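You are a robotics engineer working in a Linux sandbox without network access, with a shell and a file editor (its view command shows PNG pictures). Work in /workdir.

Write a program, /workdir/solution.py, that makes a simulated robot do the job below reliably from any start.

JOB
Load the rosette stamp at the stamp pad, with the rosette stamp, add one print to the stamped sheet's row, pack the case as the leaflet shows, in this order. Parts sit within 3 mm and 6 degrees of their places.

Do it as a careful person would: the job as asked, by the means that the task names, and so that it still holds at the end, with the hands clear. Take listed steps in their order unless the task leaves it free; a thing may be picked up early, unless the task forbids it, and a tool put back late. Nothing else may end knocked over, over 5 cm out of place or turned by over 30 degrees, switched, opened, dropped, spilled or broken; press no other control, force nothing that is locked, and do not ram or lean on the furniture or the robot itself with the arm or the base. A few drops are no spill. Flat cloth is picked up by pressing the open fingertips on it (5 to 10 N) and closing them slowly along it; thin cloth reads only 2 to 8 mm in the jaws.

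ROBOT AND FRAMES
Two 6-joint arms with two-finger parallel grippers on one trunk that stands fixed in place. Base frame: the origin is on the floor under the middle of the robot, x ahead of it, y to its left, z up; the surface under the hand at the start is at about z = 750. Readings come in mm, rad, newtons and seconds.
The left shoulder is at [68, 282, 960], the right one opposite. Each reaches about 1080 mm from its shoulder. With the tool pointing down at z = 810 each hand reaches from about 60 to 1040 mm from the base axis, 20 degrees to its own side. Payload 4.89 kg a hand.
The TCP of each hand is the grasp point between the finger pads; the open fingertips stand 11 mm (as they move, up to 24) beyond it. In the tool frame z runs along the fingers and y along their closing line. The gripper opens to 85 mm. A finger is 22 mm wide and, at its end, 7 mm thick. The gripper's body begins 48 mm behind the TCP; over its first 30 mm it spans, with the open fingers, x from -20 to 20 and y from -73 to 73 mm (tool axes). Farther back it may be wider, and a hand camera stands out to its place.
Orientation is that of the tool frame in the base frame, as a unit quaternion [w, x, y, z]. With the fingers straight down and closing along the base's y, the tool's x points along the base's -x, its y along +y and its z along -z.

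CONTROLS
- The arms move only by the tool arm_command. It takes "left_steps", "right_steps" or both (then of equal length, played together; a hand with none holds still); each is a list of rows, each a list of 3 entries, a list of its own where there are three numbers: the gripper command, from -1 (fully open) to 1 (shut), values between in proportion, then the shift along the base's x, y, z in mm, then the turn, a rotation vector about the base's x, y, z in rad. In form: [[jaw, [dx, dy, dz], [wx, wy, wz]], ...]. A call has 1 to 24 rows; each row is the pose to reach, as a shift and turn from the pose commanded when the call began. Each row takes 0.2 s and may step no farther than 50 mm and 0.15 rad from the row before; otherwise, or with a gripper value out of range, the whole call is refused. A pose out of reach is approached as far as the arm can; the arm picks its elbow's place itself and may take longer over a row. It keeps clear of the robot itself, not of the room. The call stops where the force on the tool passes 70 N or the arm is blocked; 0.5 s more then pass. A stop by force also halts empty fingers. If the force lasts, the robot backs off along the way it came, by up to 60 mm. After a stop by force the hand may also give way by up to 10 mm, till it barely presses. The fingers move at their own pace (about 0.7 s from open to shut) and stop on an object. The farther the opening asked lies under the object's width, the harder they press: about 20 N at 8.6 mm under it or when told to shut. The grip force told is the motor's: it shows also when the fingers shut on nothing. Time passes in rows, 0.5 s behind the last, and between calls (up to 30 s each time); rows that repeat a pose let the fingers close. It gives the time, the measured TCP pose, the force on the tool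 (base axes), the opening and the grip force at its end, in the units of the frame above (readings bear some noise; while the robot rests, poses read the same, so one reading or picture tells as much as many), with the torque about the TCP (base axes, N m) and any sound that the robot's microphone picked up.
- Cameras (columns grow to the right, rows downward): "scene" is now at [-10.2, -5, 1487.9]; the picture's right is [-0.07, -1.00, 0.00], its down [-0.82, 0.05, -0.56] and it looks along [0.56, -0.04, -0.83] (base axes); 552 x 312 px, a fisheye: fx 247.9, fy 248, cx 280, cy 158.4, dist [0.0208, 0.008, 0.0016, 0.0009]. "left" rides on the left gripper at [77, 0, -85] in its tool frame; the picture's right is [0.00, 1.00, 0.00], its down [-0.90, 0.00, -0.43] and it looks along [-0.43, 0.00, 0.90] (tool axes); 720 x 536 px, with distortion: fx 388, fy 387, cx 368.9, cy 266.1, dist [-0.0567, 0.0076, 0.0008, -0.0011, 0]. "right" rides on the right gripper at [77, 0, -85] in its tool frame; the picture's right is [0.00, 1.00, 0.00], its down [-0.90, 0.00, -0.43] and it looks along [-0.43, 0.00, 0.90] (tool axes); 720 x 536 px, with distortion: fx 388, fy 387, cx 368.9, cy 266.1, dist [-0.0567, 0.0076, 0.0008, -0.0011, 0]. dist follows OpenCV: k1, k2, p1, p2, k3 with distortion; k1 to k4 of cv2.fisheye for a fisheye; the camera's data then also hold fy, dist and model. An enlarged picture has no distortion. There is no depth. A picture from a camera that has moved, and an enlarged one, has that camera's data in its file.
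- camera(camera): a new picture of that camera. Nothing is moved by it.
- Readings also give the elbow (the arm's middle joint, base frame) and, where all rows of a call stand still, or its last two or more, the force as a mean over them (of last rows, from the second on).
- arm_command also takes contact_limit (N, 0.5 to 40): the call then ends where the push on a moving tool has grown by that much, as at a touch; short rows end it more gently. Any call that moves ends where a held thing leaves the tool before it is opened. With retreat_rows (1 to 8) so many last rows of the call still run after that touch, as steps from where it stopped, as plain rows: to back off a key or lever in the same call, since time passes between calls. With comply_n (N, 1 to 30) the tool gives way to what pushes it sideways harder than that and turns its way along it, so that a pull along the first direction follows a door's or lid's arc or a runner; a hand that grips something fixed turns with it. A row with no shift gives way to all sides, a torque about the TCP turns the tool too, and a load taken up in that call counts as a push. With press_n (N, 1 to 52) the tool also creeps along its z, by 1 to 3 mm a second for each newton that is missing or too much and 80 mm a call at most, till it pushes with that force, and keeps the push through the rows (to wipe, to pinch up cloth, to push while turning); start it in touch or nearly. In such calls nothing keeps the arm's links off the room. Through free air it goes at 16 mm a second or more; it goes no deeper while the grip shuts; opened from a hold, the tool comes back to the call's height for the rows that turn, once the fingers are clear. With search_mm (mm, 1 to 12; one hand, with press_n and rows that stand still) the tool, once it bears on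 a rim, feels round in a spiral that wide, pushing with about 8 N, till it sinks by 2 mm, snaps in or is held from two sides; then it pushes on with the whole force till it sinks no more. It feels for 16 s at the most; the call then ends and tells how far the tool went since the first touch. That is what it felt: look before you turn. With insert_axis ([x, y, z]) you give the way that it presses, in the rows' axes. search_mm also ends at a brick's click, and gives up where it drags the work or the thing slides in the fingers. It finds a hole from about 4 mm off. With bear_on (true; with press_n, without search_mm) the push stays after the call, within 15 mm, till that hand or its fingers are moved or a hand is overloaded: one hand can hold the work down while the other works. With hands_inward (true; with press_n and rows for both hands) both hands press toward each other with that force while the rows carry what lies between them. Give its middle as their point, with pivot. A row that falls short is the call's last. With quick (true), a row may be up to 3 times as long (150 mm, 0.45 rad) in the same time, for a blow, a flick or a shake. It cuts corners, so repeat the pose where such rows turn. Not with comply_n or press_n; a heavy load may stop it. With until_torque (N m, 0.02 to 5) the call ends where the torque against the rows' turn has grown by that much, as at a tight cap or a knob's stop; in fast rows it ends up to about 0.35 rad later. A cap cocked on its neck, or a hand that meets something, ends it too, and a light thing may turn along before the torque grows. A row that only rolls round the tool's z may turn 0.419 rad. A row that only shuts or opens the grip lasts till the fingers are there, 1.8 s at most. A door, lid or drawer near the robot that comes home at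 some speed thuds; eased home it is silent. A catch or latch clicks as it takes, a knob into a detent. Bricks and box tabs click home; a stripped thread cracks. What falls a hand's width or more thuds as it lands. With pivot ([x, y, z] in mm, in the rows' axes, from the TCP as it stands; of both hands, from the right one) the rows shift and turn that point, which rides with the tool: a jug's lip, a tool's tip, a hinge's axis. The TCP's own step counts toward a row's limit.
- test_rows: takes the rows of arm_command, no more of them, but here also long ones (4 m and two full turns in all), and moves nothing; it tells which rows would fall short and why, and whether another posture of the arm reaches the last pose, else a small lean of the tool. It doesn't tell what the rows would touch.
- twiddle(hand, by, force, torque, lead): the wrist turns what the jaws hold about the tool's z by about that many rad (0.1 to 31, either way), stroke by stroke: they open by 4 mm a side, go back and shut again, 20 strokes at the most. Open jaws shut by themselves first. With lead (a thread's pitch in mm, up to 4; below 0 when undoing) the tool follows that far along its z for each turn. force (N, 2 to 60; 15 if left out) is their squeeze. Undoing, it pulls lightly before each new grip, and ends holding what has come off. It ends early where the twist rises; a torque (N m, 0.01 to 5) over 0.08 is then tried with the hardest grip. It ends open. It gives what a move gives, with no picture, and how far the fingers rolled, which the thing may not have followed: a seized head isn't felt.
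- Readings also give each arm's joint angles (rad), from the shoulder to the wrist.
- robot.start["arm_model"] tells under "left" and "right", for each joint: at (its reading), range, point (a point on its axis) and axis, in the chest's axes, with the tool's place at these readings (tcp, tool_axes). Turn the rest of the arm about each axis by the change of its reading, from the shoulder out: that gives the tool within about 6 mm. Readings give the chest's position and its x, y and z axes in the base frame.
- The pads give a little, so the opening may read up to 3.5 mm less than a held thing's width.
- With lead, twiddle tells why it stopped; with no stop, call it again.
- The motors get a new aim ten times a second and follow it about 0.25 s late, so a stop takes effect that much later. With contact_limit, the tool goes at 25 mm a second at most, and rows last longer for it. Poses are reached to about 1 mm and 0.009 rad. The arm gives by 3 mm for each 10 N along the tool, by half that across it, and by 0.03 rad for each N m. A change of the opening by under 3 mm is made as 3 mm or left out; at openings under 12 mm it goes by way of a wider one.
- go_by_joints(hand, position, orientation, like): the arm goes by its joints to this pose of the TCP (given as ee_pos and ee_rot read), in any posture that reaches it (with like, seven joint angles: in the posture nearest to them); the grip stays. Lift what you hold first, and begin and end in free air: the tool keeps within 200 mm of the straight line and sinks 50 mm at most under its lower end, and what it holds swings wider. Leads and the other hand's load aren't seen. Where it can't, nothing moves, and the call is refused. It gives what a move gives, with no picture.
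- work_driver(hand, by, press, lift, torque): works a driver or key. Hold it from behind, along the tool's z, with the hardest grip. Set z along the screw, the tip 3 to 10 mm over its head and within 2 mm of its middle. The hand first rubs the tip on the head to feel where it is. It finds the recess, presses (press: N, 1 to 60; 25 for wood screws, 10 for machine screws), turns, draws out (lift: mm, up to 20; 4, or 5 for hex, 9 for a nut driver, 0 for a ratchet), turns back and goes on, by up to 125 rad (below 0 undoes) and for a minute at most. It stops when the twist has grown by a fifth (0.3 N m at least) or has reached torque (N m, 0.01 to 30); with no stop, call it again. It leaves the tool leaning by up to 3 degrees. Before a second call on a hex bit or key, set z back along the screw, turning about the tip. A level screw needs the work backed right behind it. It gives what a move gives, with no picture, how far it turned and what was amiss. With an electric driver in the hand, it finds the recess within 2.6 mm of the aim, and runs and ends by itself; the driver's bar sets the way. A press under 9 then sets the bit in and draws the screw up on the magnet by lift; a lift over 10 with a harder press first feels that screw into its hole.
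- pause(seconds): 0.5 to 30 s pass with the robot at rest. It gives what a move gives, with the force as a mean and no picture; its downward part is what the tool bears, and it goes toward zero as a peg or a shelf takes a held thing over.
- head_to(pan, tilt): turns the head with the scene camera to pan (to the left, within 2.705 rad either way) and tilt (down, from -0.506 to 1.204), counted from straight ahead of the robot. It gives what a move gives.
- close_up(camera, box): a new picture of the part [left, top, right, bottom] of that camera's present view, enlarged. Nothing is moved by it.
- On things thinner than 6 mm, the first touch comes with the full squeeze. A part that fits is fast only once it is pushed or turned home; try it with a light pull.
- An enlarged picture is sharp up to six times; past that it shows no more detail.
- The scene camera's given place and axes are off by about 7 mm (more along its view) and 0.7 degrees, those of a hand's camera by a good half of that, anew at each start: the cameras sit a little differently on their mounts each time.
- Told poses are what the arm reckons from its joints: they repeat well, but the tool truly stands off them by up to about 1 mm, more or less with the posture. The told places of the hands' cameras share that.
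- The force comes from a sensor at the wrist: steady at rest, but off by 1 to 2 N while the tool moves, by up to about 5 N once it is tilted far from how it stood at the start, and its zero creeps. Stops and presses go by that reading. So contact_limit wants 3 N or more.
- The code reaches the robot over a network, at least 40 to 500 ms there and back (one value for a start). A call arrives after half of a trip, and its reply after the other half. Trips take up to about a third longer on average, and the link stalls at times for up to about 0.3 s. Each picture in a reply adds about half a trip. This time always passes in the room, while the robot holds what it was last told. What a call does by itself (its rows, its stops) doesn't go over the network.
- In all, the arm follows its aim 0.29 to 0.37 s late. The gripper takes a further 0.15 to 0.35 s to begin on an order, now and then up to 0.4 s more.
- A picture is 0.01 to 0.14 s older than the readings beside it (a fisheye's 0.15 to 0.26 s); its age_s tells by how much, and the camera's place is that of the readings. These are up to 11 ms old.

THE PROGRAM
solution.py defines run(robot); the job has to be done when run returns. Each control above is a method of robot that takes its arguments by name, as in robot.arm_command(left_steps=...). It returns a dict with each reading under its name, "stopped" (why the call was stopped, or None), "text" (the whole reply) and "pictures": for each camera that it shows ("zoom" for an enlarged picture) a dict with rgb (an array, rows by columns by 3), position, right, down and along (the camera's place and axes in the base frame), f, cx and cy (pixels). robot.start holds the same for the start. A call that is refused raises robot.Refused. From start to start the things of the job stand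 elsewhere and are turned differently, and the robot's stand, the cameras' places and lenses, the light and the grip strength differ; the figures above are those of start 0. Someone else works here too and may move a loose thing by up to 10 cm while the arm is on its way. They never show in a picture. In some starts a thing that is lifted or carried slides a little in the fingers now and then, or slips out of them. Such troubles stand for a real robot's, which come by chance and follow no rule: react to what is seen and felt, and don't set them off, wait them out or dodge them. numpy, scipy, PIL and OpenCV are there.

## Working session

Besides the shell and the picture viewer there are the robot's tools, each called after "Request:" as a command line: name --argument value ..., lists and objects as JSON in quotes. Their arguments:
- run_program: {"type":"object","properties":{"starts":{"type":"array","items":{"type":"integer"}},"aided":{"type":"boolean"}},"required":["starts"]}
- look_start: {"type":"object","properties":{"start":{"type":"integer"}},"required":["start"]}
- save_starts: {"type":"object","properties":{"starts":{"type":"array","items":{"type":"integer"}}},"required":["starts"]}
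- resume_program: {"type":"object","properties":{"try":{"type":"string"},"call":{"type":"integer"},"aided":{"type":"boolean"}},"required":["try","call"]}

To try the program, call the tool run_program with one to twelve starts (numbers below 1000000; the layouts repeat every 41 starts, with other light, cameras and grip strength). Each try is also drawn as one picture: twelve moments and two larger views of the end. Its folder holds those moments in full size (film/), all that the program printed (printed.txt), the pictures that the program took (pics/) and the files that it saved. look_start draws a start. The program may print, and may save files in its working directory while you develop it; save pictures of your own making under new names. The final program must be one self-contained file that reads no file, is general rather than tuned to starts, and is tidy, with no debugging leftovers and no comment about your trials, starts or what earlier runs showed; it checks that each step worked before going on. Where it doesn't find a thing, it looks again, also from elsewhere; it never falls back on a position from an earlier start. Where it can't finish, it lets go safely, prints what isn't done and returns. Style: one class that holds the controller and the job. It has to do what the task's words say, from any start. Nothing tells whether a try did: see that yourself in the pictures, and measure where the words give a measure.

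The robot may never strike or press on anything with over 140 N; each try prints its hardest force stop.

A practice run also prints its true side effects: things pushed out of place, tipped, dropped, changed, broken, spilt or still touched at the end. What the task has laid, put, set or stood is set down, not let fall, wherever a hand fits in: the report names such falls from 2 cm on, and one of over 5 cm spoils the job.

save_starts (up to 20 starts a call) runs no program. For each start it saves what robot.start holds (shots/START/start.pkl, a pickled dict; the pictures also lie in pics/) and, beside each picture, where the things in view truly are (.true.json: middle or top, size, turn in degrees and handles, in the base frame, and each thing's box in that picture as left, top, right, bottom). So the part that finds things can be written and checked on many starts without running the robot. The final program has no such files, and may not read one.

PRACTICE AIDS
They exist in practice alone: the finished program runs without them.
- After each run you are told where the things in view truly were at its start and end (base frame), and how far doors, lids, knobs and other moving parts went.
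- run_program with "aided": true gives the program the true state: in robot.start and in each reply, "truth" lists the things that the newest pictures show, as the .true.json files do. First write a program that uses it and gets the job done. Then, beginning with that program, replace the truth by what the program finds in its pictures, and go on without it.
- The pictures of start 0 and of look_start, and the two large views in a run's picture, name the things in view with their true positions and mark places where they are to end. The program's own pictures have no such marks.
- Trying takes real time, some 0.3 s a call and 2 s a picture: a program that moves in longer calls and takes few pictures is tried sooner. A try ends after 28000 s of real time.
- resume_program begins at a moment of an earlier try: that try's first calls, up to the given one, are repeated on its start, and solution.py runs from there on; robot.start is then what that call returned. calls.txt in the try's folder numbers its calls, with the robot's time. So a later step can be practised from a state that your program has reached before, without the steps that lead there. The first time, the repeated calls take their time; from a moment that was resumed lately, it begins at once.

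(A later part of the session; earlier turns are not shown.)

```bash
mkdir -p /workdir/src; cd /workdir
cat > src/a_geometry.py <<'E'
"""Ink the rosette stamp, add a print to the sheet's row and pack the stamp case.

Lengths are in mm and angles in rad. A pose is a 4 x 4 matrix. The frame of a thing lies under
its middle, with x along its length and z up. Things are found by their colours in the hand
cameras' pictures and then measured by fitting their shapes to the edges seen there.
"""
from types import SimpleNamespace as Record

import cv2
import numpy as np
from scipy.ndimage import gaussian_filter1d
from scipy.spatial import ConvexHull
from scipy.spatial.transform import Rotation


# ---------------------------------------------------------------- poses and shapes

def pose(x=0.0, y=0.0, z=0.0, yaw=0.0, pitch=0.0, roll=0.0):
    matrix = np.eye(4)
    matrix[:3, :3] = Rotation.from_euler("ZYX", [yaw, pitch, roll]).as_matrix()
    matrix[:3, 3] = x, y, z
    return matrix


def offset(vector):
    """The pose of a shift and a rotation vector, given as six numbers."""
    matrix = pose(*vector[:3])
    matrix[:3, :3] = Rotation.from_rotvec(vector[3:]).as_matrix()
    return matrix


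def inverse(matrix):
    return np.linalg.inv(matrix)


def transform(matrix, points):
    return np.asarray(points, float) @ matrix[:3, :3].T + matrix[:3, 3]


def raised(matrix, height):
    return pose(z=height) @ matrix


def heading(matrix):
    return np.arctan2(matrix[1, 0], matrix[0, 0])


def tilt(matrix):
    return np.arccos(np.clip(matrix[2, 2], -1, 1))


def wrap(angle, period=2 * np.pi):
    return (angle + period / 2) % period - period / 2


def apart(first, second):
    """The level distance of two poses."""
    return np.linalg.norm(first[:2, 3] - second[:2, 3])


def circle(radius, x=0.0, y=0.0, count=40):
    angle = np.arange(count) * 2 * np.pi / count
    return np.c_[x + radius * np.cos(angle), y + radius * np.sin(angle)]


def rectangle(length, width, x=0.0, y=0.0):
    return np.array([[-1, -1], [1, -1], [1, 1], [-1, 1]]) * [length / 2, width / 2] + [x, y]


def level(outline, z):
    return np.c_[outline, np.full(len(outline), float(z))]


def solid(*points):
    """A convex part: its corners and its bounding planes."""
    hull = ConvexHull(np.vstack(points))
    return Record(corners=hull.points[hull.vertices], planes=np.unique(hull.equations.round(3), axis=0))


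def prism(outline, bottom, top):
    return solid(level(outline, bottom), level(outline, top))


def turned(*profile):
    """A convex part turned about z from (radius, height) pairs."""
    return solid(*(level(circle(radius), z) for radius, z in profile))


def pierces(part, eye, points, margin, end=1.0):
    """Whether the sight lines from eye to the points (or on to `end` times as far) meet the part."""
    normals = part.planes[:, :3]
    room = margin - part.planes[:, 3] - normals @ eye
    rate = (points - eye) @ normals.T
    share = room / np.where(np.abs(rate) < 1e-9, 1e-9, rate)
    enter = np.where(rate < 0, share, 0).max(axis=1)
    leave = np.where(rate >= 0, share, end).min(axis=1)
    return enter < np.minimum(leave, end)


def along(loop, spacing):
    """Points spread evenly round a closed line, and the line's direction at each."""
    sides = np.roll(loop, -1, axis=0) - loop
    lengths = np.linalg.norm(sides, axis=1)
    ends = np.cumsum(lengths)
    runs = np.arange(spacing / 2, ends[-1], spacing)
    side = np.searchsorted(ends, runs)
    directions = sides[side] / lengths[side, None]
    return loop[side] + directions * (runs - ends[side] + lengths[side])[:, None], directions
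E
cat > src/b_models.py <<'E'


# ---------------------------------------------------------------- the robot

DESK = 750.0
SIDE = {"left": 1, "right": -1}
SHOULDER = np.array([60.0, 420.0, 960.0])
WRIST_BEHIND, WRIST_ASIDE, WRIST_LINK = 242.0, 133.0, 100.0
EASY_STRETCH, FULL_STRETCH, WRIST_ROLL = 785.0, 810.0, 2.85
CAMERA_PLACE = np.array([77.0, 0.0, -85.0])
JAWS = 85.0
DOWNWARD = pose(pitch=np.pi)
TRAVEL_HEIGHT = DESK + 125


def hand_pose(x, y, z, yaw=0.0, lean=0.0):
    """Fingers down, the camera behind them as seen along yaw, the fingertips leaning ahead."""
    return pose(x, y, z, yaw, -lean) @ DOWNWARD


def fingertip(opening):
    """How far the fingertips stand beyond the TCP."""
    return np.sqrt(57.5 ** 2 - (opening / 2 - 5.5) ** 2) - 33


def gripper(opening):
    """The fingers, their linkage and the body, in the tool's frame."""
    tip, half = fingertip(opening), opening / 2
    parts = [prism(rectangle(44, 100), -85, -48)]
    for side in (-1, 1):
        parts.append(prism(rectangle(22, 7.5, y=side * (half + 3.75)), tip - 38, tip))
        parts.append(solid(level(rectangle(15, 9, y=side * (half + 8)), tip - 1),
                           level(rectangle(15, 20, y=side * (half + 12)), tip - 40)))
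        parts.append(solid(level(rectangle(30, 26, y=side * (half + 13)), tip - 38),
                           level(rectangle(40, 30 + half / 2, y=side * (28 + 0.45 * half)), -60)))
    return parts


def posture(hand, tool):
    """The arm's bearing, its stretch from shoulder to wrist and the wrist's roll at a tool pose."""
    wrist = tool[:3, 3] - WRIST_BEHIND * tool[:3, 2] - SHOULDER * [1, SIDE[hand], 1]
    aside = np.arcsin(min(1.0, WRIST_ASIDE / np.linalg.norm(wrist[:2])))
    bearing = np.arctan2(wrist[1], wrist[0]) + SIDE[hand] * aside
    link = np.cross(tool[:3, 2], [-np.sin(bearing), np.cos(bearing), 0])
    link /= np.linalg.norm(link)
    span = wrist - WRIST_LINK * link
    stretch = np.hypot(span[:2] @ [np.cos(bearing), np.sin(bearing)], span[2])
    return bearing, stretch, np.arctan2(-link @ tool[:3, 1], -link @ tool[:3, 0])


# ---------------------------------------------------------------- the things

FLOOR, DECK, BAY, WELL = 5.6, 13.0, -68.0, 14.2
WELLS = {name: (5.6 + 33.0 * (k % 4), 20.0 if k < 4 else -20.0)
         for k, name in enumerate(["rosette", "star", "heart", "sun", "moon", "flower", "arrow"])}
STAMP_HEIGHT, STEM, LABEL = 27.0, 13.3, 4.75
FELT = 11.5
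LID_ON_PAD = pose(y=-1.0, z=2.0)
KNOB, HOOD_ROOF, HOOD_HEIGHT = 20.0, 36.0, 56.0

DESK_COLOUR, WOOD, PURPLE, WHITE = (51, 40, 29), (140, 111, 72), (85, 68, 125), (172, 175, 168)
COLOURS = {"rosette": (124, 97, 136), "star": (124, 97, 136), "heart": (135, 81, 101), "sun": (135, 113, 46),
           "moon": (65, 98, 134), "flower": (135, 81, 42), "arrow": (130, 50, 51),
           "leaf": (90, 118, 53), "tick": (62, 110, 73), "drop": (64, 111, 122)}
BRIGHTER, DARKER, ANY = np.full(3, 0.58), np.full(3, -0.58), np.zeros(3)
BLUER, WARMER = np.array([-0.3, -0.35, 0.9]), np.array([0.8, 0.5, 0.0])


def mark(outline, z, step, window=None):
    """A printed edge: the colour step into it, and the opening in the deck through which it shows."""
    return Record(loop=level(outline, z), step=step, window=window)


def shape(parts, step, spacing, sketch=(), marks=()):
    """A thing's convex parts, the colour step into its outline and a sketch of it from above."""
    corners = np.vstack([part.corners for part in parts])
    return Record(parts=parts, step=step, spacing=spacing, sketch=sketch, marks=marks, corners=corners,
                  radius=np.linalg.norm(corners[:, :2], axis=1).max(), height=corners[:, 2].max())


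def case_shape():
    parts = [prism(rectangle(256, 92), 0, FLOOR), prism(rectangle(171, 82, 37.5), FLOOR, DECK),
             prism(rectangle(35, 82, -105.5), FLOOR, DECK)]
    bay = rectangle(84, 58, BAY)
    marks = [mark(bay, FLOOR + 0.2, BLUER, rectangle(92, 63, BAY))]
    sketch = [(rectangle(256, 92), WOOD), (bay, PURPLE)]
    for name, (x, y) in WELLS.items():
        sketch.append((circle(WELL, x, y), np.multiply(COLOURS[name], 0.7)))
        if name != "rosette":
            marks += [mark(circle(radius, x, y), FLOOR + 0.2, step, circle(WELL - 1.5, x, y))
                      for radius, step in ((10.97, DARKER), (9.57, BRIGHTER))]
    return shape(parts, WARMER, 2.5, sketch, marks)


def pad_shape():
    outline = np.vstack([circle(3, x, y, 16) for x, y in rectangle(80, 54)])
    parts = [prism(outline, 0, 12), prism(rectangle(84, 5, y=27.5), 10, 14)]
    sketch = [(rectangle(86, 60), PURPLE), (rectangle(80, 51, y=-1.5), (35, 32, 60))]
    return shape(parts, BLUER, 1.5, sketch)


def lid_shape():
    parts = [prism(rectangle(92, 56, y=-3.5), 11.5, 13), prism(rectangle(92, 1.5, y=-30.75), 9, 13)]
    side = np.array([[31.5, 0], [31.5, 13], [-31.5, 13], [-31.5, 9], [-22.5, 0]])
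    for x in (-45.25, 45.25):
        parts.append(solid(*(np.c_[np.full(len(side), x + half), side] for half in (-0.75, 0.75))))
    return shape(parts, BRIGHTER, 1.5, [(rectangle(92, 56, y=-3.5), WHITE)])


def hood_shape():
    parts = [prism(rectangle(254, 90), 0, HOOD_ROOF), turned((7, 42), (10, 45), (10, 53), (7.5, HOOD_HEIGHT))]
    return shape(parts, ANY, 2.5, [(rectangle(254, 90), (71, 68, 67)), (circle(KNOB / 2), WOOD)])


def stamp_shape(name):
    parts = [turned((9, 0), (13.5, 3.7), (13.5, 8.3)), turned((6.8, 8), (6.6, 25.8), (5.5, STAMP_HEIGHT))]
    marks = [mark(circle(LABEL), STAMP_HEIGHT, DARKER), mark(circle(0.872 * LABEL), STAMP_HEIGHT, BRIGHTER)]
    return shape(parts, ANY, 1.0, marks=marks if name != "rosette" else ())


SHAPES = {"case": case_shape(), "pad": pad_shape(), "lid": lid_shape(), "hood": hood_shape(),
          **{name: stamp_shape(name) for name in COLOURS}}
E
cat > src/c_pictures.py <<'E'


# ---------------------------------------------------------------- pictures

def project(view, points):
    """The pixels at which points of the base frame show."""
    local = transform(inverse(view.camera), points)
    x, y = (local[..., k] / np.maximum(local[..., 2], 5.0) for k in (0, 1))
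    k1, k2, p1, p2, k3 = view.distortion
    r2 = x * x + y * y
    radial = 1 + r2 * (k1 + r2 * (k2 + r2 * k3))
    bent = np.stack([x * radial + 2 * p1 * x * y + p2 * (r2 + 2 * x * x),
                     y * radial + 2 * p2 * x * y + p1 * (r2 + 2 * y * y)], axis=-1)
    return bent * view.focal + view.centre


def sample(image, pixels):
    pixels = np.clip(pixels, -100, 10000).astype(np.float32)
    return cv2.remap(image, pixels[..., 0], pixels[..., 1], cv2.INTER_LINEAR)


def tones(rgb):
    """Log brightness and two log colour ratios, of which shadows change little but the first."""
    red, green, blue = np.moveaxis(np.log(np.asarray(rgb, np.float32) + 3), -1, 0)
    return np.stack([(red + green + blue) / 3, red - green, blue - green], axis=-1)


def rectify(view, plane, half, grain):
    """The picture laid on a square of a plane's x and y, and where it shows that plane."""
    steps = np.arange(-round(half / grain), round(half / grain) + 1) * grain
    x, y = np.meshgrid(steps, steps)
    pixels = project(view, transform(plane, np.dstack([x, y, 0 * x])))
    shrink = grain * view.focal[0] / np.linalg.norm(view.camera[:3, 3] - plane[:3, 3])
    image = cv2.GaussianBlur(view.rgb, (0, 0), max(0.3, 0.4 * shrink))
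    return sample(image, pixels), sample(view.clear, pixels) > 0.99


def peaks(score, count, spacing):
    """The highest separate peaks of a square map, as (score, cells from its middle, index)."""
    score, middle, found = score.copy(), (len(score) - 1) / 2, []
    for _ in range(count):
        row, column = np.unravel_index(np.argmax(score), score.shape)
        found.append((score[row, column], np.array([column - middle, row - middle]), (row, column)))
        cv2.circle(score, (int(column), int(row)), int(spacing), -1.0, -1)
    return found


def match(image, pattern, angles):
    """For each pixel, the best correlation with the pattern turned by the angles, and that angle."""
    middle = (len(pattern) - 1) // 2
    padded = cv2.copyMakeBorder(image, *[middle] * 4, cv2.BORDER_REPLICATE)
    best, best_angle = np.full(image.shape[:2], -1.0, np.float32), np.zeros(image.shape[:2])
    for angle in angles:
        turn = cv2.getRotationMatrix2D((middle, middle), -np.degrees(angle), 1.0)
        template = cv2.warpAffine(pattern, turn, pattern.shape[:2], borderMode=cv2.BORDER_REPLICATE)
        score = cv2.matchTemplate(padded, template, cv2.TM_CCOEFF_NORMED)
        best_angle[score > best] = angle
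        best = np.maximum(best, score)
    return best, best_angle


def model_edges(view, model, where, screens):
    """The points of a thing's outline and marks that should show, their directions and colour steps."""
    eye = transform(inverse(where), view.camera[:3, 3])
    groups = []
    for part in model.parts:
        pixels = project(view, transform(where, part.corners)).astype(np.float32)
        points, directions = along(part.corners[cv2.convexHull(pixels, False, True, False)[:, 0]], model.spacing)
        shown = np.ones(len(points), bool)
        for other in model.parts:
            if other is not part:
                shown &= ~pierces(other, eye, points, 0.3, end=9.0)
        groups.append((points[shown], directions[shown], np.tile(model.step, (shown.sum(), 1))))
    for printed in model.marks:
        points, directions = along(printed.loop, 0.7 * model.spacing)
        shown = np.ones(len(points), bool)
        if printed.window is not None:
            at_deck = points + (eye - points) * (DECK - points[:, 2:]) / (eye[2] - points[:, 2:])
            window = printed.window.astype(np.float32)
            shown = np.array([cv2.pointPolygonTest(window, tuple(point[:2]), False) > 0 for point in at_deck])
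        groups.append((points[shown], directions[shown], np.tile(printed.step, (shown.sum(), 1))))
    points, directions, steps = (np.vstack(column) for column in zip(*groups))
    shown = sample(view.clear, project(view, transform(where, points))[None])[0] > 0.99
    for screen, place in screens:
        local = inverse(place) @ where
        for part in screen.parts:
            shown &= ~pierces(part, transform(local, eye), transform(local, points), 1.0)
    return points[shown], directions[shown], steps[shown]


def seen_edges(view, model, where, screens, reach):
    """For each model edge point, the likeliest edge of the picture within reach of it."""
    points, directions, steps = model_edges(view, model, where, screens)
    if len(points) < 12:
        return None
    pixels = project(view, transform(where, points))
    tangents = project(view, transform(where, points + 0.1 * directions)) - pixels
    tangents /= np.linalg.norm(tangents, axis=1, keepdims=True)
    inward = np.c_[tangents[:, 1], -tangents[:, 0]]
    scale = view.focal[0] / np.linalg.norm(view.camera[:3, 3] - where[:3, 3])
    span = max(reach * scale, 2.0)
    places = np.linspace(-1.5, 1.5, 49) * span
    blur = max(0.7, span / 8)
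    image = cv2.GaussianBlur(view.rgb, (0, 0), 0.7 * blur)
    across = pixels[:, None] + places[:, None] * inward[:, None]
    profile = sum(sample(image, across + k * 2 * blur * tangents[:, None]) for k in (-1, 0, 1)) / 3
    cell = places[1] - places[0]
    slope = gaussian_filter1d(profile, 0.7 * blur / cell, axis=1, order=1) * blur / cell
    strength = np.where(steps.any(axis=1)[:, None], np.einsum("nsk,nk->ns", slope, steps),
                        np.linalg.norm(slope, axis=2))
    before, here, after = strength[:, :-2], strength[:, 1:-1], strength[:, 2:]
    merit = np.where((here >= before) & (here > after), here, 0) * np.exp(-(places[1:-1] / span) ** 2)
    best = np.arange(len(points)), merit.argmax(axis=1)
    shift = 0.5 * (before - after)[best] / np.minimum((before - 2 * here + after)[best], -1e-6)
    found = pixels + (places[1:-1][best[1]] + cell * np.clip(shift, -1, 1))[:, None] * inward
    contrast = merit[best] / (profile.mean(axis=(1, 2)) + 15)
    return Record(view=view, points=points, found=found, inward=inward, scale=scale,
                  weight=np.clip(contrast / 0.03 - 0.3, 0, 1))


def misfit(edges, view, where):
    """How far, in mm, the edges seen lie from those of the thing at a pose."""
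    return np.sum((project(view, transform(where, edges.points)) - edges.found) * edges.inward, axis=1) / edges.scale


def solve(errors, weight, start, spread, tolerance):
    """Robust least squares over parameters that are expected within their spread of zero."""
    values = np.array(start, float)
    free = np.flatnonzero(spread)
    for _ in range(5):
        error = errors(values)
        slopes = np.array([errors(values + 0.01 * spread * (np.arange(len(values)) == k)) - error
                           for k in free]).T / 0.01
        trust = weight / (1 + (error / tolerance) ** 2) ** 2 / (3 * tolerance) ** 2
        normal = slopes.T @ (slopes * trust[:, None]) + np.eye(len(free))
        values[free] -= spread[free] * np.linalg.solve(normal, slopes.T @ (trust * error) + values[free] / spread[free])
    return values
E
cat > src/d_controller.py <<'E'


class StampJob:
    """Controls both arms and their cameras, and does the job."""

    def __init__(self, robot):
        self.robot = robot
        self.state = dict(robot.start)
        self.jaws = {hand: JAWS for hand in SIDE}
        self.mount = {hand: np.eye(4) for hand in SIDE}
        self.at = {}

    # ------------------------------------------------------------ moving

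    def tool(self, hand):
        w, x, y, z = self.state[f"{hand}_ee_rot"]
        matrix = pose(*self.state[f"{hand}_ee_pos"])
        matrix[:3, :3] = Rotation.from_quat([x, y, z, w]).as_matrix()
        return matrix

    def opening(self, hand):
        return self.state[f"{hand}_opening"]

    def force(self, hand):
        return np.array(self.state[f"{hand}_ft_force"])

    def play(self, hand, poses, **options):
        """Send poses as rows; false if the robot stopped on the way."""
        origin = self.tool(hand)
        jaw = 1 - 2 * self.jaws[hand] / JAWS
        for first in range(0, len(poses), 20):
            rows = [[jaw, (step[:3, 3] - origin[:3, 3]).tolist(),
                     Rotation.from_matrix(step[:3, :3] @ origin[:3, :3].T).as_rotvec().tolist()]
                    for step in poses[first:first + 20]]
            self.state.update(self.robot.arm_command(**{f"{hand}_steps": rows}, **options))
            if self.state["stopped"]:
                return False
            origin = poses[first + len(rows) - 1]
        return True

    def line(self, hand, start, end, stride):
        """Poses on a straight line, turning the way round that the wrist allows."""
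        def numbers(tool):
            yaw, pitch, roll = Rotation.from_matrix((tool @ DOWNWARD)[:3, :3]).as_euler("ZYX")
            bearing = posture(hand, tool)[0]
            return np.r_[tool[:3, 3], bearing + wrap(yaw - bearing), pitch, roll]

        first = numbers(start)
        change = numbers(end) - first
        count = int(max(np.linalg.norm(change[:3]) / stride, np.linalg.norm(change[3:]) / 0.11)) + 1
        return [pose(*(first + change * (k + 1) / count)) @ DOWNWARD for k in range(count)]

    def move(self, hand, *waypoints, stride=40.0, **options):
        poses = [self.tool(hand)]
        for waypoint in waypoints:
            poses += self.line(hand, poses[-1], waypoint, stride)
        return self.play(hand, poses[1:], **options)

    def travel(self, hand, target):
        """Go to a pose over everything that stands on the desk."""
        start = self.tool(hand)
        return self.move(hand, *(raised(end, max(0.0, TRAVEL_HEIGHT - end[2, 3])) for end in (start, target)), target)

    def set_jaws(self, hand, opening):
        self.jaws[hand] = opening
        self.play(hand, [self.tool(hand)])

    # ------------------------------------------------------------ looking

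    def as_view(self, hand, picture):
        tool = self.tool(hand)
        told = pose(*transform(tool, CAMERA_PLACE))
        axes = np.array([picture[axis] for axis in ("right", "down", "along")]).T
        told[:3, :3] = Rotation.from_matrix(axes).as_matrix()
        view = Record(rgb=picture["rgb"].astype(np.float32), tool=tool, told=told, camera=told @ self.mount[hand],
                      focal=np.array([picture["f"], picture.get("fy", picture["f"])]),
                      centre=np.array([picture["cx"], picture["cy"]]), distortion=picture.get("dist", np.zeros(5)))
        clear = np.zeros(view.rgb.shape[:2], np.float32)
        clear[4:-4, 4:-4] = 1
        for part in gripper(self.opening(hand)):
            hull = cv2.convexHull(np.clip(project(view, transform(tool, part.corners)), -9000, 9000).astype(np.int32))
            cv2.fillConvexPoly(clear, hull, 0)
            cv2.polylines(clear, [hull], True, 0, int(view.focal[0] / 55))
        view.clear = clear
        return view

    def look(self, hand):
        self.state.update(self.robot.camera(camera=hand))
        return self.as_view(hand, self.state["pictures"][hand])

    def look_close(self, hand, point, radius):
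        """An enlarged picture of what lies within a radius of a point."""
        lens = self.lens[hand]
        camera = self.tool(hand) @ inverse(lens.tool) @ lens.told @ self.mount[hand]
        size = np.array(lens.rgb.shape[1::-1])
        half = size / size[1] * np.clip(radius * lens.focal[1] / np.linalg.norm(point - camera[:3, 3]), 44, size[1] / 2)
        middle = np.clip(project(Record(**{**vars(lens), "camera": camera}), point), half, size - half)
        self.state.update(self.robot.close_up(camera=hand, box=[int(k) for k in np.r_[middle - half, middle + half]]))
        return self.as_view(hand, self.state["pictures"]["zoom"])

    def viewpoint(self, point, distance, yaw=0.0, lean=0.0):
        """The tool pose from which the camera sees a point in the clear middle of its picture."""
        tool = hand_pose(0, 0, 0, yaw, lean)
        sight = tool[:3, :3] @ [-0.26, 0, 0.966]
        tool[:3, 3] = point - distance * sight - tool[:3, :3] @ CAMERA_PLACE
        return tool

    def screens(self, name):
        """The other things that may hide parts of a thing."""
        return [(SHAPES[other], where) for other, where in self.at.items() if other not in (name, "case")]

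    def fit(self, view, name, guess, spread, reach, frame=None):
        """Fit a thing's shape to a picture. It may shift and turn in the frame (else its own) by
        about the spread. Gives its pose and the share of its edges that the picture bears out."""
        frame = guess if frame is None else frame
        inner = inverse(frame) @ guess
        values, edges = np.zeros(6), None
        for scope in np.geomspace(reach, 0.6, 5):
            edges = seen_edges(view, SHAPES[name], frame @ offset(values) @ inner, self.screens(name), scope)
            if edges is None:
                return guess, 0.0
            values = solve(lambda v: misfit(edges, view, frame @ offset(v) @ inner), edges.weight,
                           values, np.array(spread), max(scope / 2, 0.7 / edges.scale))
        where = frame @ offset(values) @ inner
        close = np.abs(misfit(edges, view, where)) < max(0.4, 1.0 / edges.scale)
        return where, np.mean(close * edges.weight)

    def candidates(self, view, name, middle, radius, height):
        """Places near the middle where the picture resembles a thing's sketch, the best first."""
        model, grain, balance = SHAPES[name], 2.5, np.float32([1, 2, 2])
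        image, shown = rectify(view, pose(*middle[:2], height), radius + model.radius, grain)
        if not shown.any():
            return []
        image = tones(image) * balance
        image[~shown] = np.median(image[shown], axis=0)
        half = int(model.radius / grain) + 3
        pattern = np.full((2 * half + 1, 2 * half + 1, 3), DESK_COLOUR, np.uint8)
        for outline, colour in model.sketch:
            corners = np.round((outline / grain + half) * 16).astype(np.int32)
            cv2.fillPoly(pattern, [corners], [float(c) for c in colour], cv2.LINE_AA, 4)
        score, angle = match(image, tones(pattern) * balance, np.radians(np.arange(0, 360, 6)))
        return [(value, pose(*(middle[:2] + cells * grain), DESK, angle[index]))
                for value, cells, index in peaks(score, 3, 12)]

    def calibrate(self, hand):
        """Work out how a hand's camera sits on its mount, from views of the case from several sides."""
        case, views = self.at["case"], []
        for yaw, lean in ((-1.2, 0.0), (1.2, 0.0), (0.0, 0.45), (0.0, -0.15)):
            self.travel(hand, self.viewpoint(case[:3, 3], 250, yaw + posture(hand, case @ DOWNWARD)[0], lean))
            views.append(self.look(hand))
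        spread = np.array([4, 4, 4, 0.008, 0.008, 0.008, 10, 10, 0.3, 0, 0, 0.05])

        def mounted(view, values):
            return Record(**{**vars(view), "camera": view.told @ offset(values[:6])})

        def errors(values):
            return np.concatenate([misfit(seen, mounted(seen.view, values), case @ offset(values[6:])) for seen in edges])

        values = np.zeros(12)
        for scope in np.geomspace(10, 1.2, 6):
            edges = [seen_edges(mounted(view, values), SHAPES["case"], case @ offset(values[6:]), self.screens("case"), scope)
                     for view in views]
            weight = np.concatenate([seen.weight for seen in edges])
            values = solve(errors, weight, values, spread, scope / 2)
        self.mount[hand], self.at["case"] = offset(values[:6]), case @ offset(values[6:])
        print(hand, values.round(4), np.median(np.abs(errors(values))), np.mean(weight * (np.abs(errors(values)) < 0.6)))
E
cat > tools/rec.py <<'E'


# ======== practice only ========
import pickle, time
np.set_printoptions(precision=2,suppress=True,linewidth=200)
class Rec:
    def __init__(s,robot):
        s.r=robot; s.start=robot.start; s.Refused=robot.Refused; s.log=[('start',{},s.strip(robot.start))]; s.T={}; s.tr(robot.start)
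    def strip(s,r):
        r=dict(r); r['pictures']={k:{a:(b if a!='rgb' else cv2.imencode('.png',b,[cv2.IMWRITE_PNG_COMPRESSION,1])[1]) for a,b in p.items()} for k,p in r.get('pictures',{}).items()}; return r
    def tr(s,r):
        for t in r.get('truth') or []: s.T[t['name']]=t
    def __getattr__(s,n):
        def f(**k):
            r=getattr(s.r,n)(**k); s.log.append((n,k,s.strip(r))); s.tr(r); return r
        return f
    def save(s,extra=None): pickle.dump((s.log,extra),open('log.pkl','wb'))
    def true(s,n):
        full={'case':'stamp case','pad':'stamp pad','lid':'stamp pad lid','hood':'clear hood'}.get(n,n+' stamp')
        t=s.T.get(full)
        return None if t is None else pose(t['centre'][0],t['centre'][1],t['foot_top_z'][0],np.radians(t['yaw']))
def brief(T): return f"[{T[0,3]:.1f} {T[1,3]:.1f} {T[2,3]:.1f} | {np.degrees(heading(T)):.1f} t{np.degrees(tilt(T)):.1f}]"
E
cat > tools/x4.py <<'E'
def run(robot):
    robot=Rec(robot); j=StampJob(robot); t0=time.time()
    j.lens={h:j.as_view(h,robot.start['pictures'][h]) for h in SIDE}
    try:
        j.travel('left',hand_pose(450,400,1050))
        j.travel('right',hand_pose(560,-250,1100)); v=j.look('right')
        c=j.candidates(v,'case',np.array([600,-250]),250,DESK+10); print([(round(float(s),2),brief(T)) for s,T in c])
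        j.at['case'],q=j.fit(v,'case',c[0][1],[10,10,3,0,0,.1],8); print(brief(j.at['case']),q)
        j.calibrate('right'); print(brief(j.at['case']),brief(robot.true('case')))
        def views(h,n,z,r,L):
            T=robot.true(n); P=T[:3,3]+[0,0,z]
            for yaw,lean,d in L:
                j.travel(h,j.viewpoint(P,d,np.radians(yaw),np.radians(lean))); j.look_close(h,P,r)
        views('right','hood',25,105,[(8,-10,260),(8,25,260),(-82,20,280),(98,0,280),(50,40,280)])
        j.travel('right',hand_pose(400,-650,1050))
        j.calibrate('left'); print(brief(j.at['case']))
        views('left','hood',25,105,[(8,0,260),(-50,30,280)])
        views('left','star',13,22,[(0,-10,170),(-70,20,190),(60,40,220),(-40,55,260)])
        views('left','rosette',13,22,[(0,0,170),(-50,35,220)])
        views('left','lid',8,50,[(31,-10,190),(-59,30,220),(31,45,240),(-140,30,220),(100,10,200)])
        h='left'; L=robot.true('lid'); G=L@hand_pose(-52,0,6+fingertip(63)); j.jaws[h]=76
        j.travel(h,raised(G,30)); j.move(h,G,stride=10); j.set_jaws(h,0); j.move(h,raised(G,20),stride=5)
        G2=hand_pose(660,340,G[2,3]-2,-np.pi/2); j.move(h,raised(G2,20)); j.move(h,raised(G2,-2),stride=2,contact_limit=3); j.set_jaws(h,76); j.move(h,raised(G2,100)); j.look(h); j.jaws[h]=85
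        views('left','pad',8,50,[(31,-10,190),(-59,30,220),(31,45,240),(-140,30,220),(100,10,200)])
        views('left','lid',8,50,[(0,-10,190),(-90,30,220),(-150,30,220)])
        for pan in (1.2,-1.2): robot.head_to(pan=pan,tilt=0.5); robot.camera(camera='scene')
    finally: robot.save(j.mount); print('real',time.time()-t0)
E
cat > tools/build.sh <<'E'
#!/bin/bash
cd /workdir
if [ -n "$1" ]; then cat src/*.py tools/rec.py tools/$1 > solution.py; else cat src/*.py > solution.py; fi
python3 -m py_compile solution.py && wc -l solution.py
E
chmod +x tools/build.sh; tools/build.sh x4.py
```

```text
582 solution.py
```

Request:
run_program --starts '[0]' --aided true

```text
start 0: the program ran to its end; ended at 204 s after 97 calls; force stops 0; side effects: none; picture: runs/011_start0/film.png
truly, at the start (base frame, mm): rosette stamp middle [869.0, 141.0, 763.0], turned -109.0 degrees; stamp pad middle [818.0, 233.0, 757.0], turned -59.0 degrees; stamped sheet middle [772.0, 9.0, 750.0], its own corners [[624.0, 115.0, 750.0], [623.0, -95.0, 750.0], [920.0, -96.0, 750.0], [921.0, 114.0, 750.0]], 100% lying open; stamp case middle [561.0, -235.0, 756.0], turned -85.0 degrees; stamp pad lid middle [817.0, 233.0, 758.0], turned -59.0 degrees; star stamp middle [627.0, 168.0, 763.0], turned -60.0 degrees; heart stamp middle [880.0, -197.0, 767.0], turned -70.0 degrees; sun stamp middle [870.0, -243.0, 767.0], turned -106.0 degrees; moon stamp middle [867.0, -284.0, 767.0], turned -77.0 degrees; flower stamp middle [838.0, -193.0, 767.0], turned -70.0 degrees; arrow stamp middle [822.0, -278.0, 767.0], turned -87.0 degrees; clear hood middle [706.0, -248.0, 778.0], turned -82.0 degrees; invoice middle [705.0, -475.0, 750.0], its own corners [[596.0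, -407.0, 750.0], [604.0, -555.0, 750.0], [814.0, -544.0, 750.0], [806.0, -396.0, 750.0]], 100% lying open; drop stamp middle [817.0, -321.0, 767.0], turned -121.0 degrees; tick stamp middle [860.0, -330.0, 767.0], turned -100.0 degrees; leaf stamp middle [826.0, -239.0, 767.0], turned -73.0 degrees
truly, at the end (base frame, mm): rosette stamp middle [869.0, 141.0, 763.0], turned -109.0 degrees; stamp pad middle [818.0, 233.0, 757.0], turned -59.0 degrees; stamped sheet middle [772.0, 9.0, 750.0], its own corners [[624.0, 115.0, 750.0], [623.0, -95.0, 750.0], [920.0, -96.0, 750.0], [921.0, 114.0, 750.0]], 100% lying open; stamp case middle [561.0, -235.0, 756.0], turned -85.0 degrees; stamp pad lid middle [660.0, 287.0, 756.0], turned -90.0 degrees; star stamp middle [627.0, 168.0, 763.0], turned -60.0 degrees; heart stamp middle [880.0, -197.0, 767.0], turned -70.0 degrees; sun stamp middle [870.0, -243.0, 767.0], turned -106.0 degrees; moon stamp middle [867.0, -284.0, 767.0], turned -77.0 degrees; flower stamp middle [838.0, -193.0, 767.0], turned -70.0 degrees; arrow stamp middle [822.0, -278.0, 767.0], turned -87.0 degrees; clear hood middle [706.0, -248.0, 778.0], turned -82.0 degrees; rocker blotter middle [630.0, -665.0, 778.0], turned -84.0 degrees; phrase stamp middle [730.0, -635.0, 794.0], turned -95.0 degrees; seal press lever middle [670.0, -913.0, 832.0], turned to -0.0 degrees (shut 0.0, open 31.0); phrase stamp wheel middle [730.0, -639.0, 762.0], turned to 0.0 degrees (shut 0.0, open 270.0)
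truly, parts that move: red ink pad lid turns from 0 (shut) to 125 (open) degrees: -0 at the start, -0 to -0 on the way, -0 at the end; phrase stamp wheel turns from 0 (shut) to 270 (open) degrees: 0 at the start, 0 to 0 on the way, 0 at the end; seal press lever turns from 0 (shut) to 31 (open) degrees: -0 at the start, -0 to -0 on the way, -0 at the end
[(0.71, '[557.5 -230.0 750.0 | -84.0 t0.0]'), (0.45, '[527.5 -227.5 750.0 | -108.0 t0.0]'), (0.39, '[560.0 -260.0 750.0 | -84.0 t0.0]')]
[559.6 -228.7 749.2 | -84.9 t0.0] 0.8283752860411899
right [-4.21  0.19 -0.5  -0.   -0.    0.    6.41  0.72  0.51  0.    0.   -0.01] 0.11059475982310674 0.9897820056458395
[560.9 -235.0 749.7 | -85.2 t0.0] [561.0 -235.0 750.0 | -85.0 t0.0]
left [-1.44  0.62  0.66 -0.   -0.01 -0.    0.03  0.2   0.37  0.    0.   -0.  ] 0.11599544667907206 0.986878453038674
[561.1 -235.0 750.1 | -85.2 t0.0]
real 321.86136507987976
```

```bash
cd /workdir; ls runs | tail -2; ls runs/*011*
```

```text
010_start0
011_start0
calls.txt
film
film.png
log.pkl
pics
printed.txt
solution.py
```

```bash
cd /workdir && ls . src tools runs && wc -l src/*.py
```

```text
.:
__pycache__
pics
runs
shots
solution.py
src
start0
tools

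runs:
002_start1
005_start0
006_start0
007_start0
008_start0
009_start0
010_start0
011_start0

src:
a_geometry.py
b_models.py
c_pictures.py
d_controller.py

tools:
ba.pkl
ba.py
build.sh
cam.py
cams.py
col.py
grid.py
mont.py
rec.py
tab.py
x1.py
x2.py
x3.py
x4.py
xlib.py
  108 src/a_geometry.py
  122 src/b_models.py
  137 src/c_pictures.py
  166 src/d_controller.py
  533 total
```

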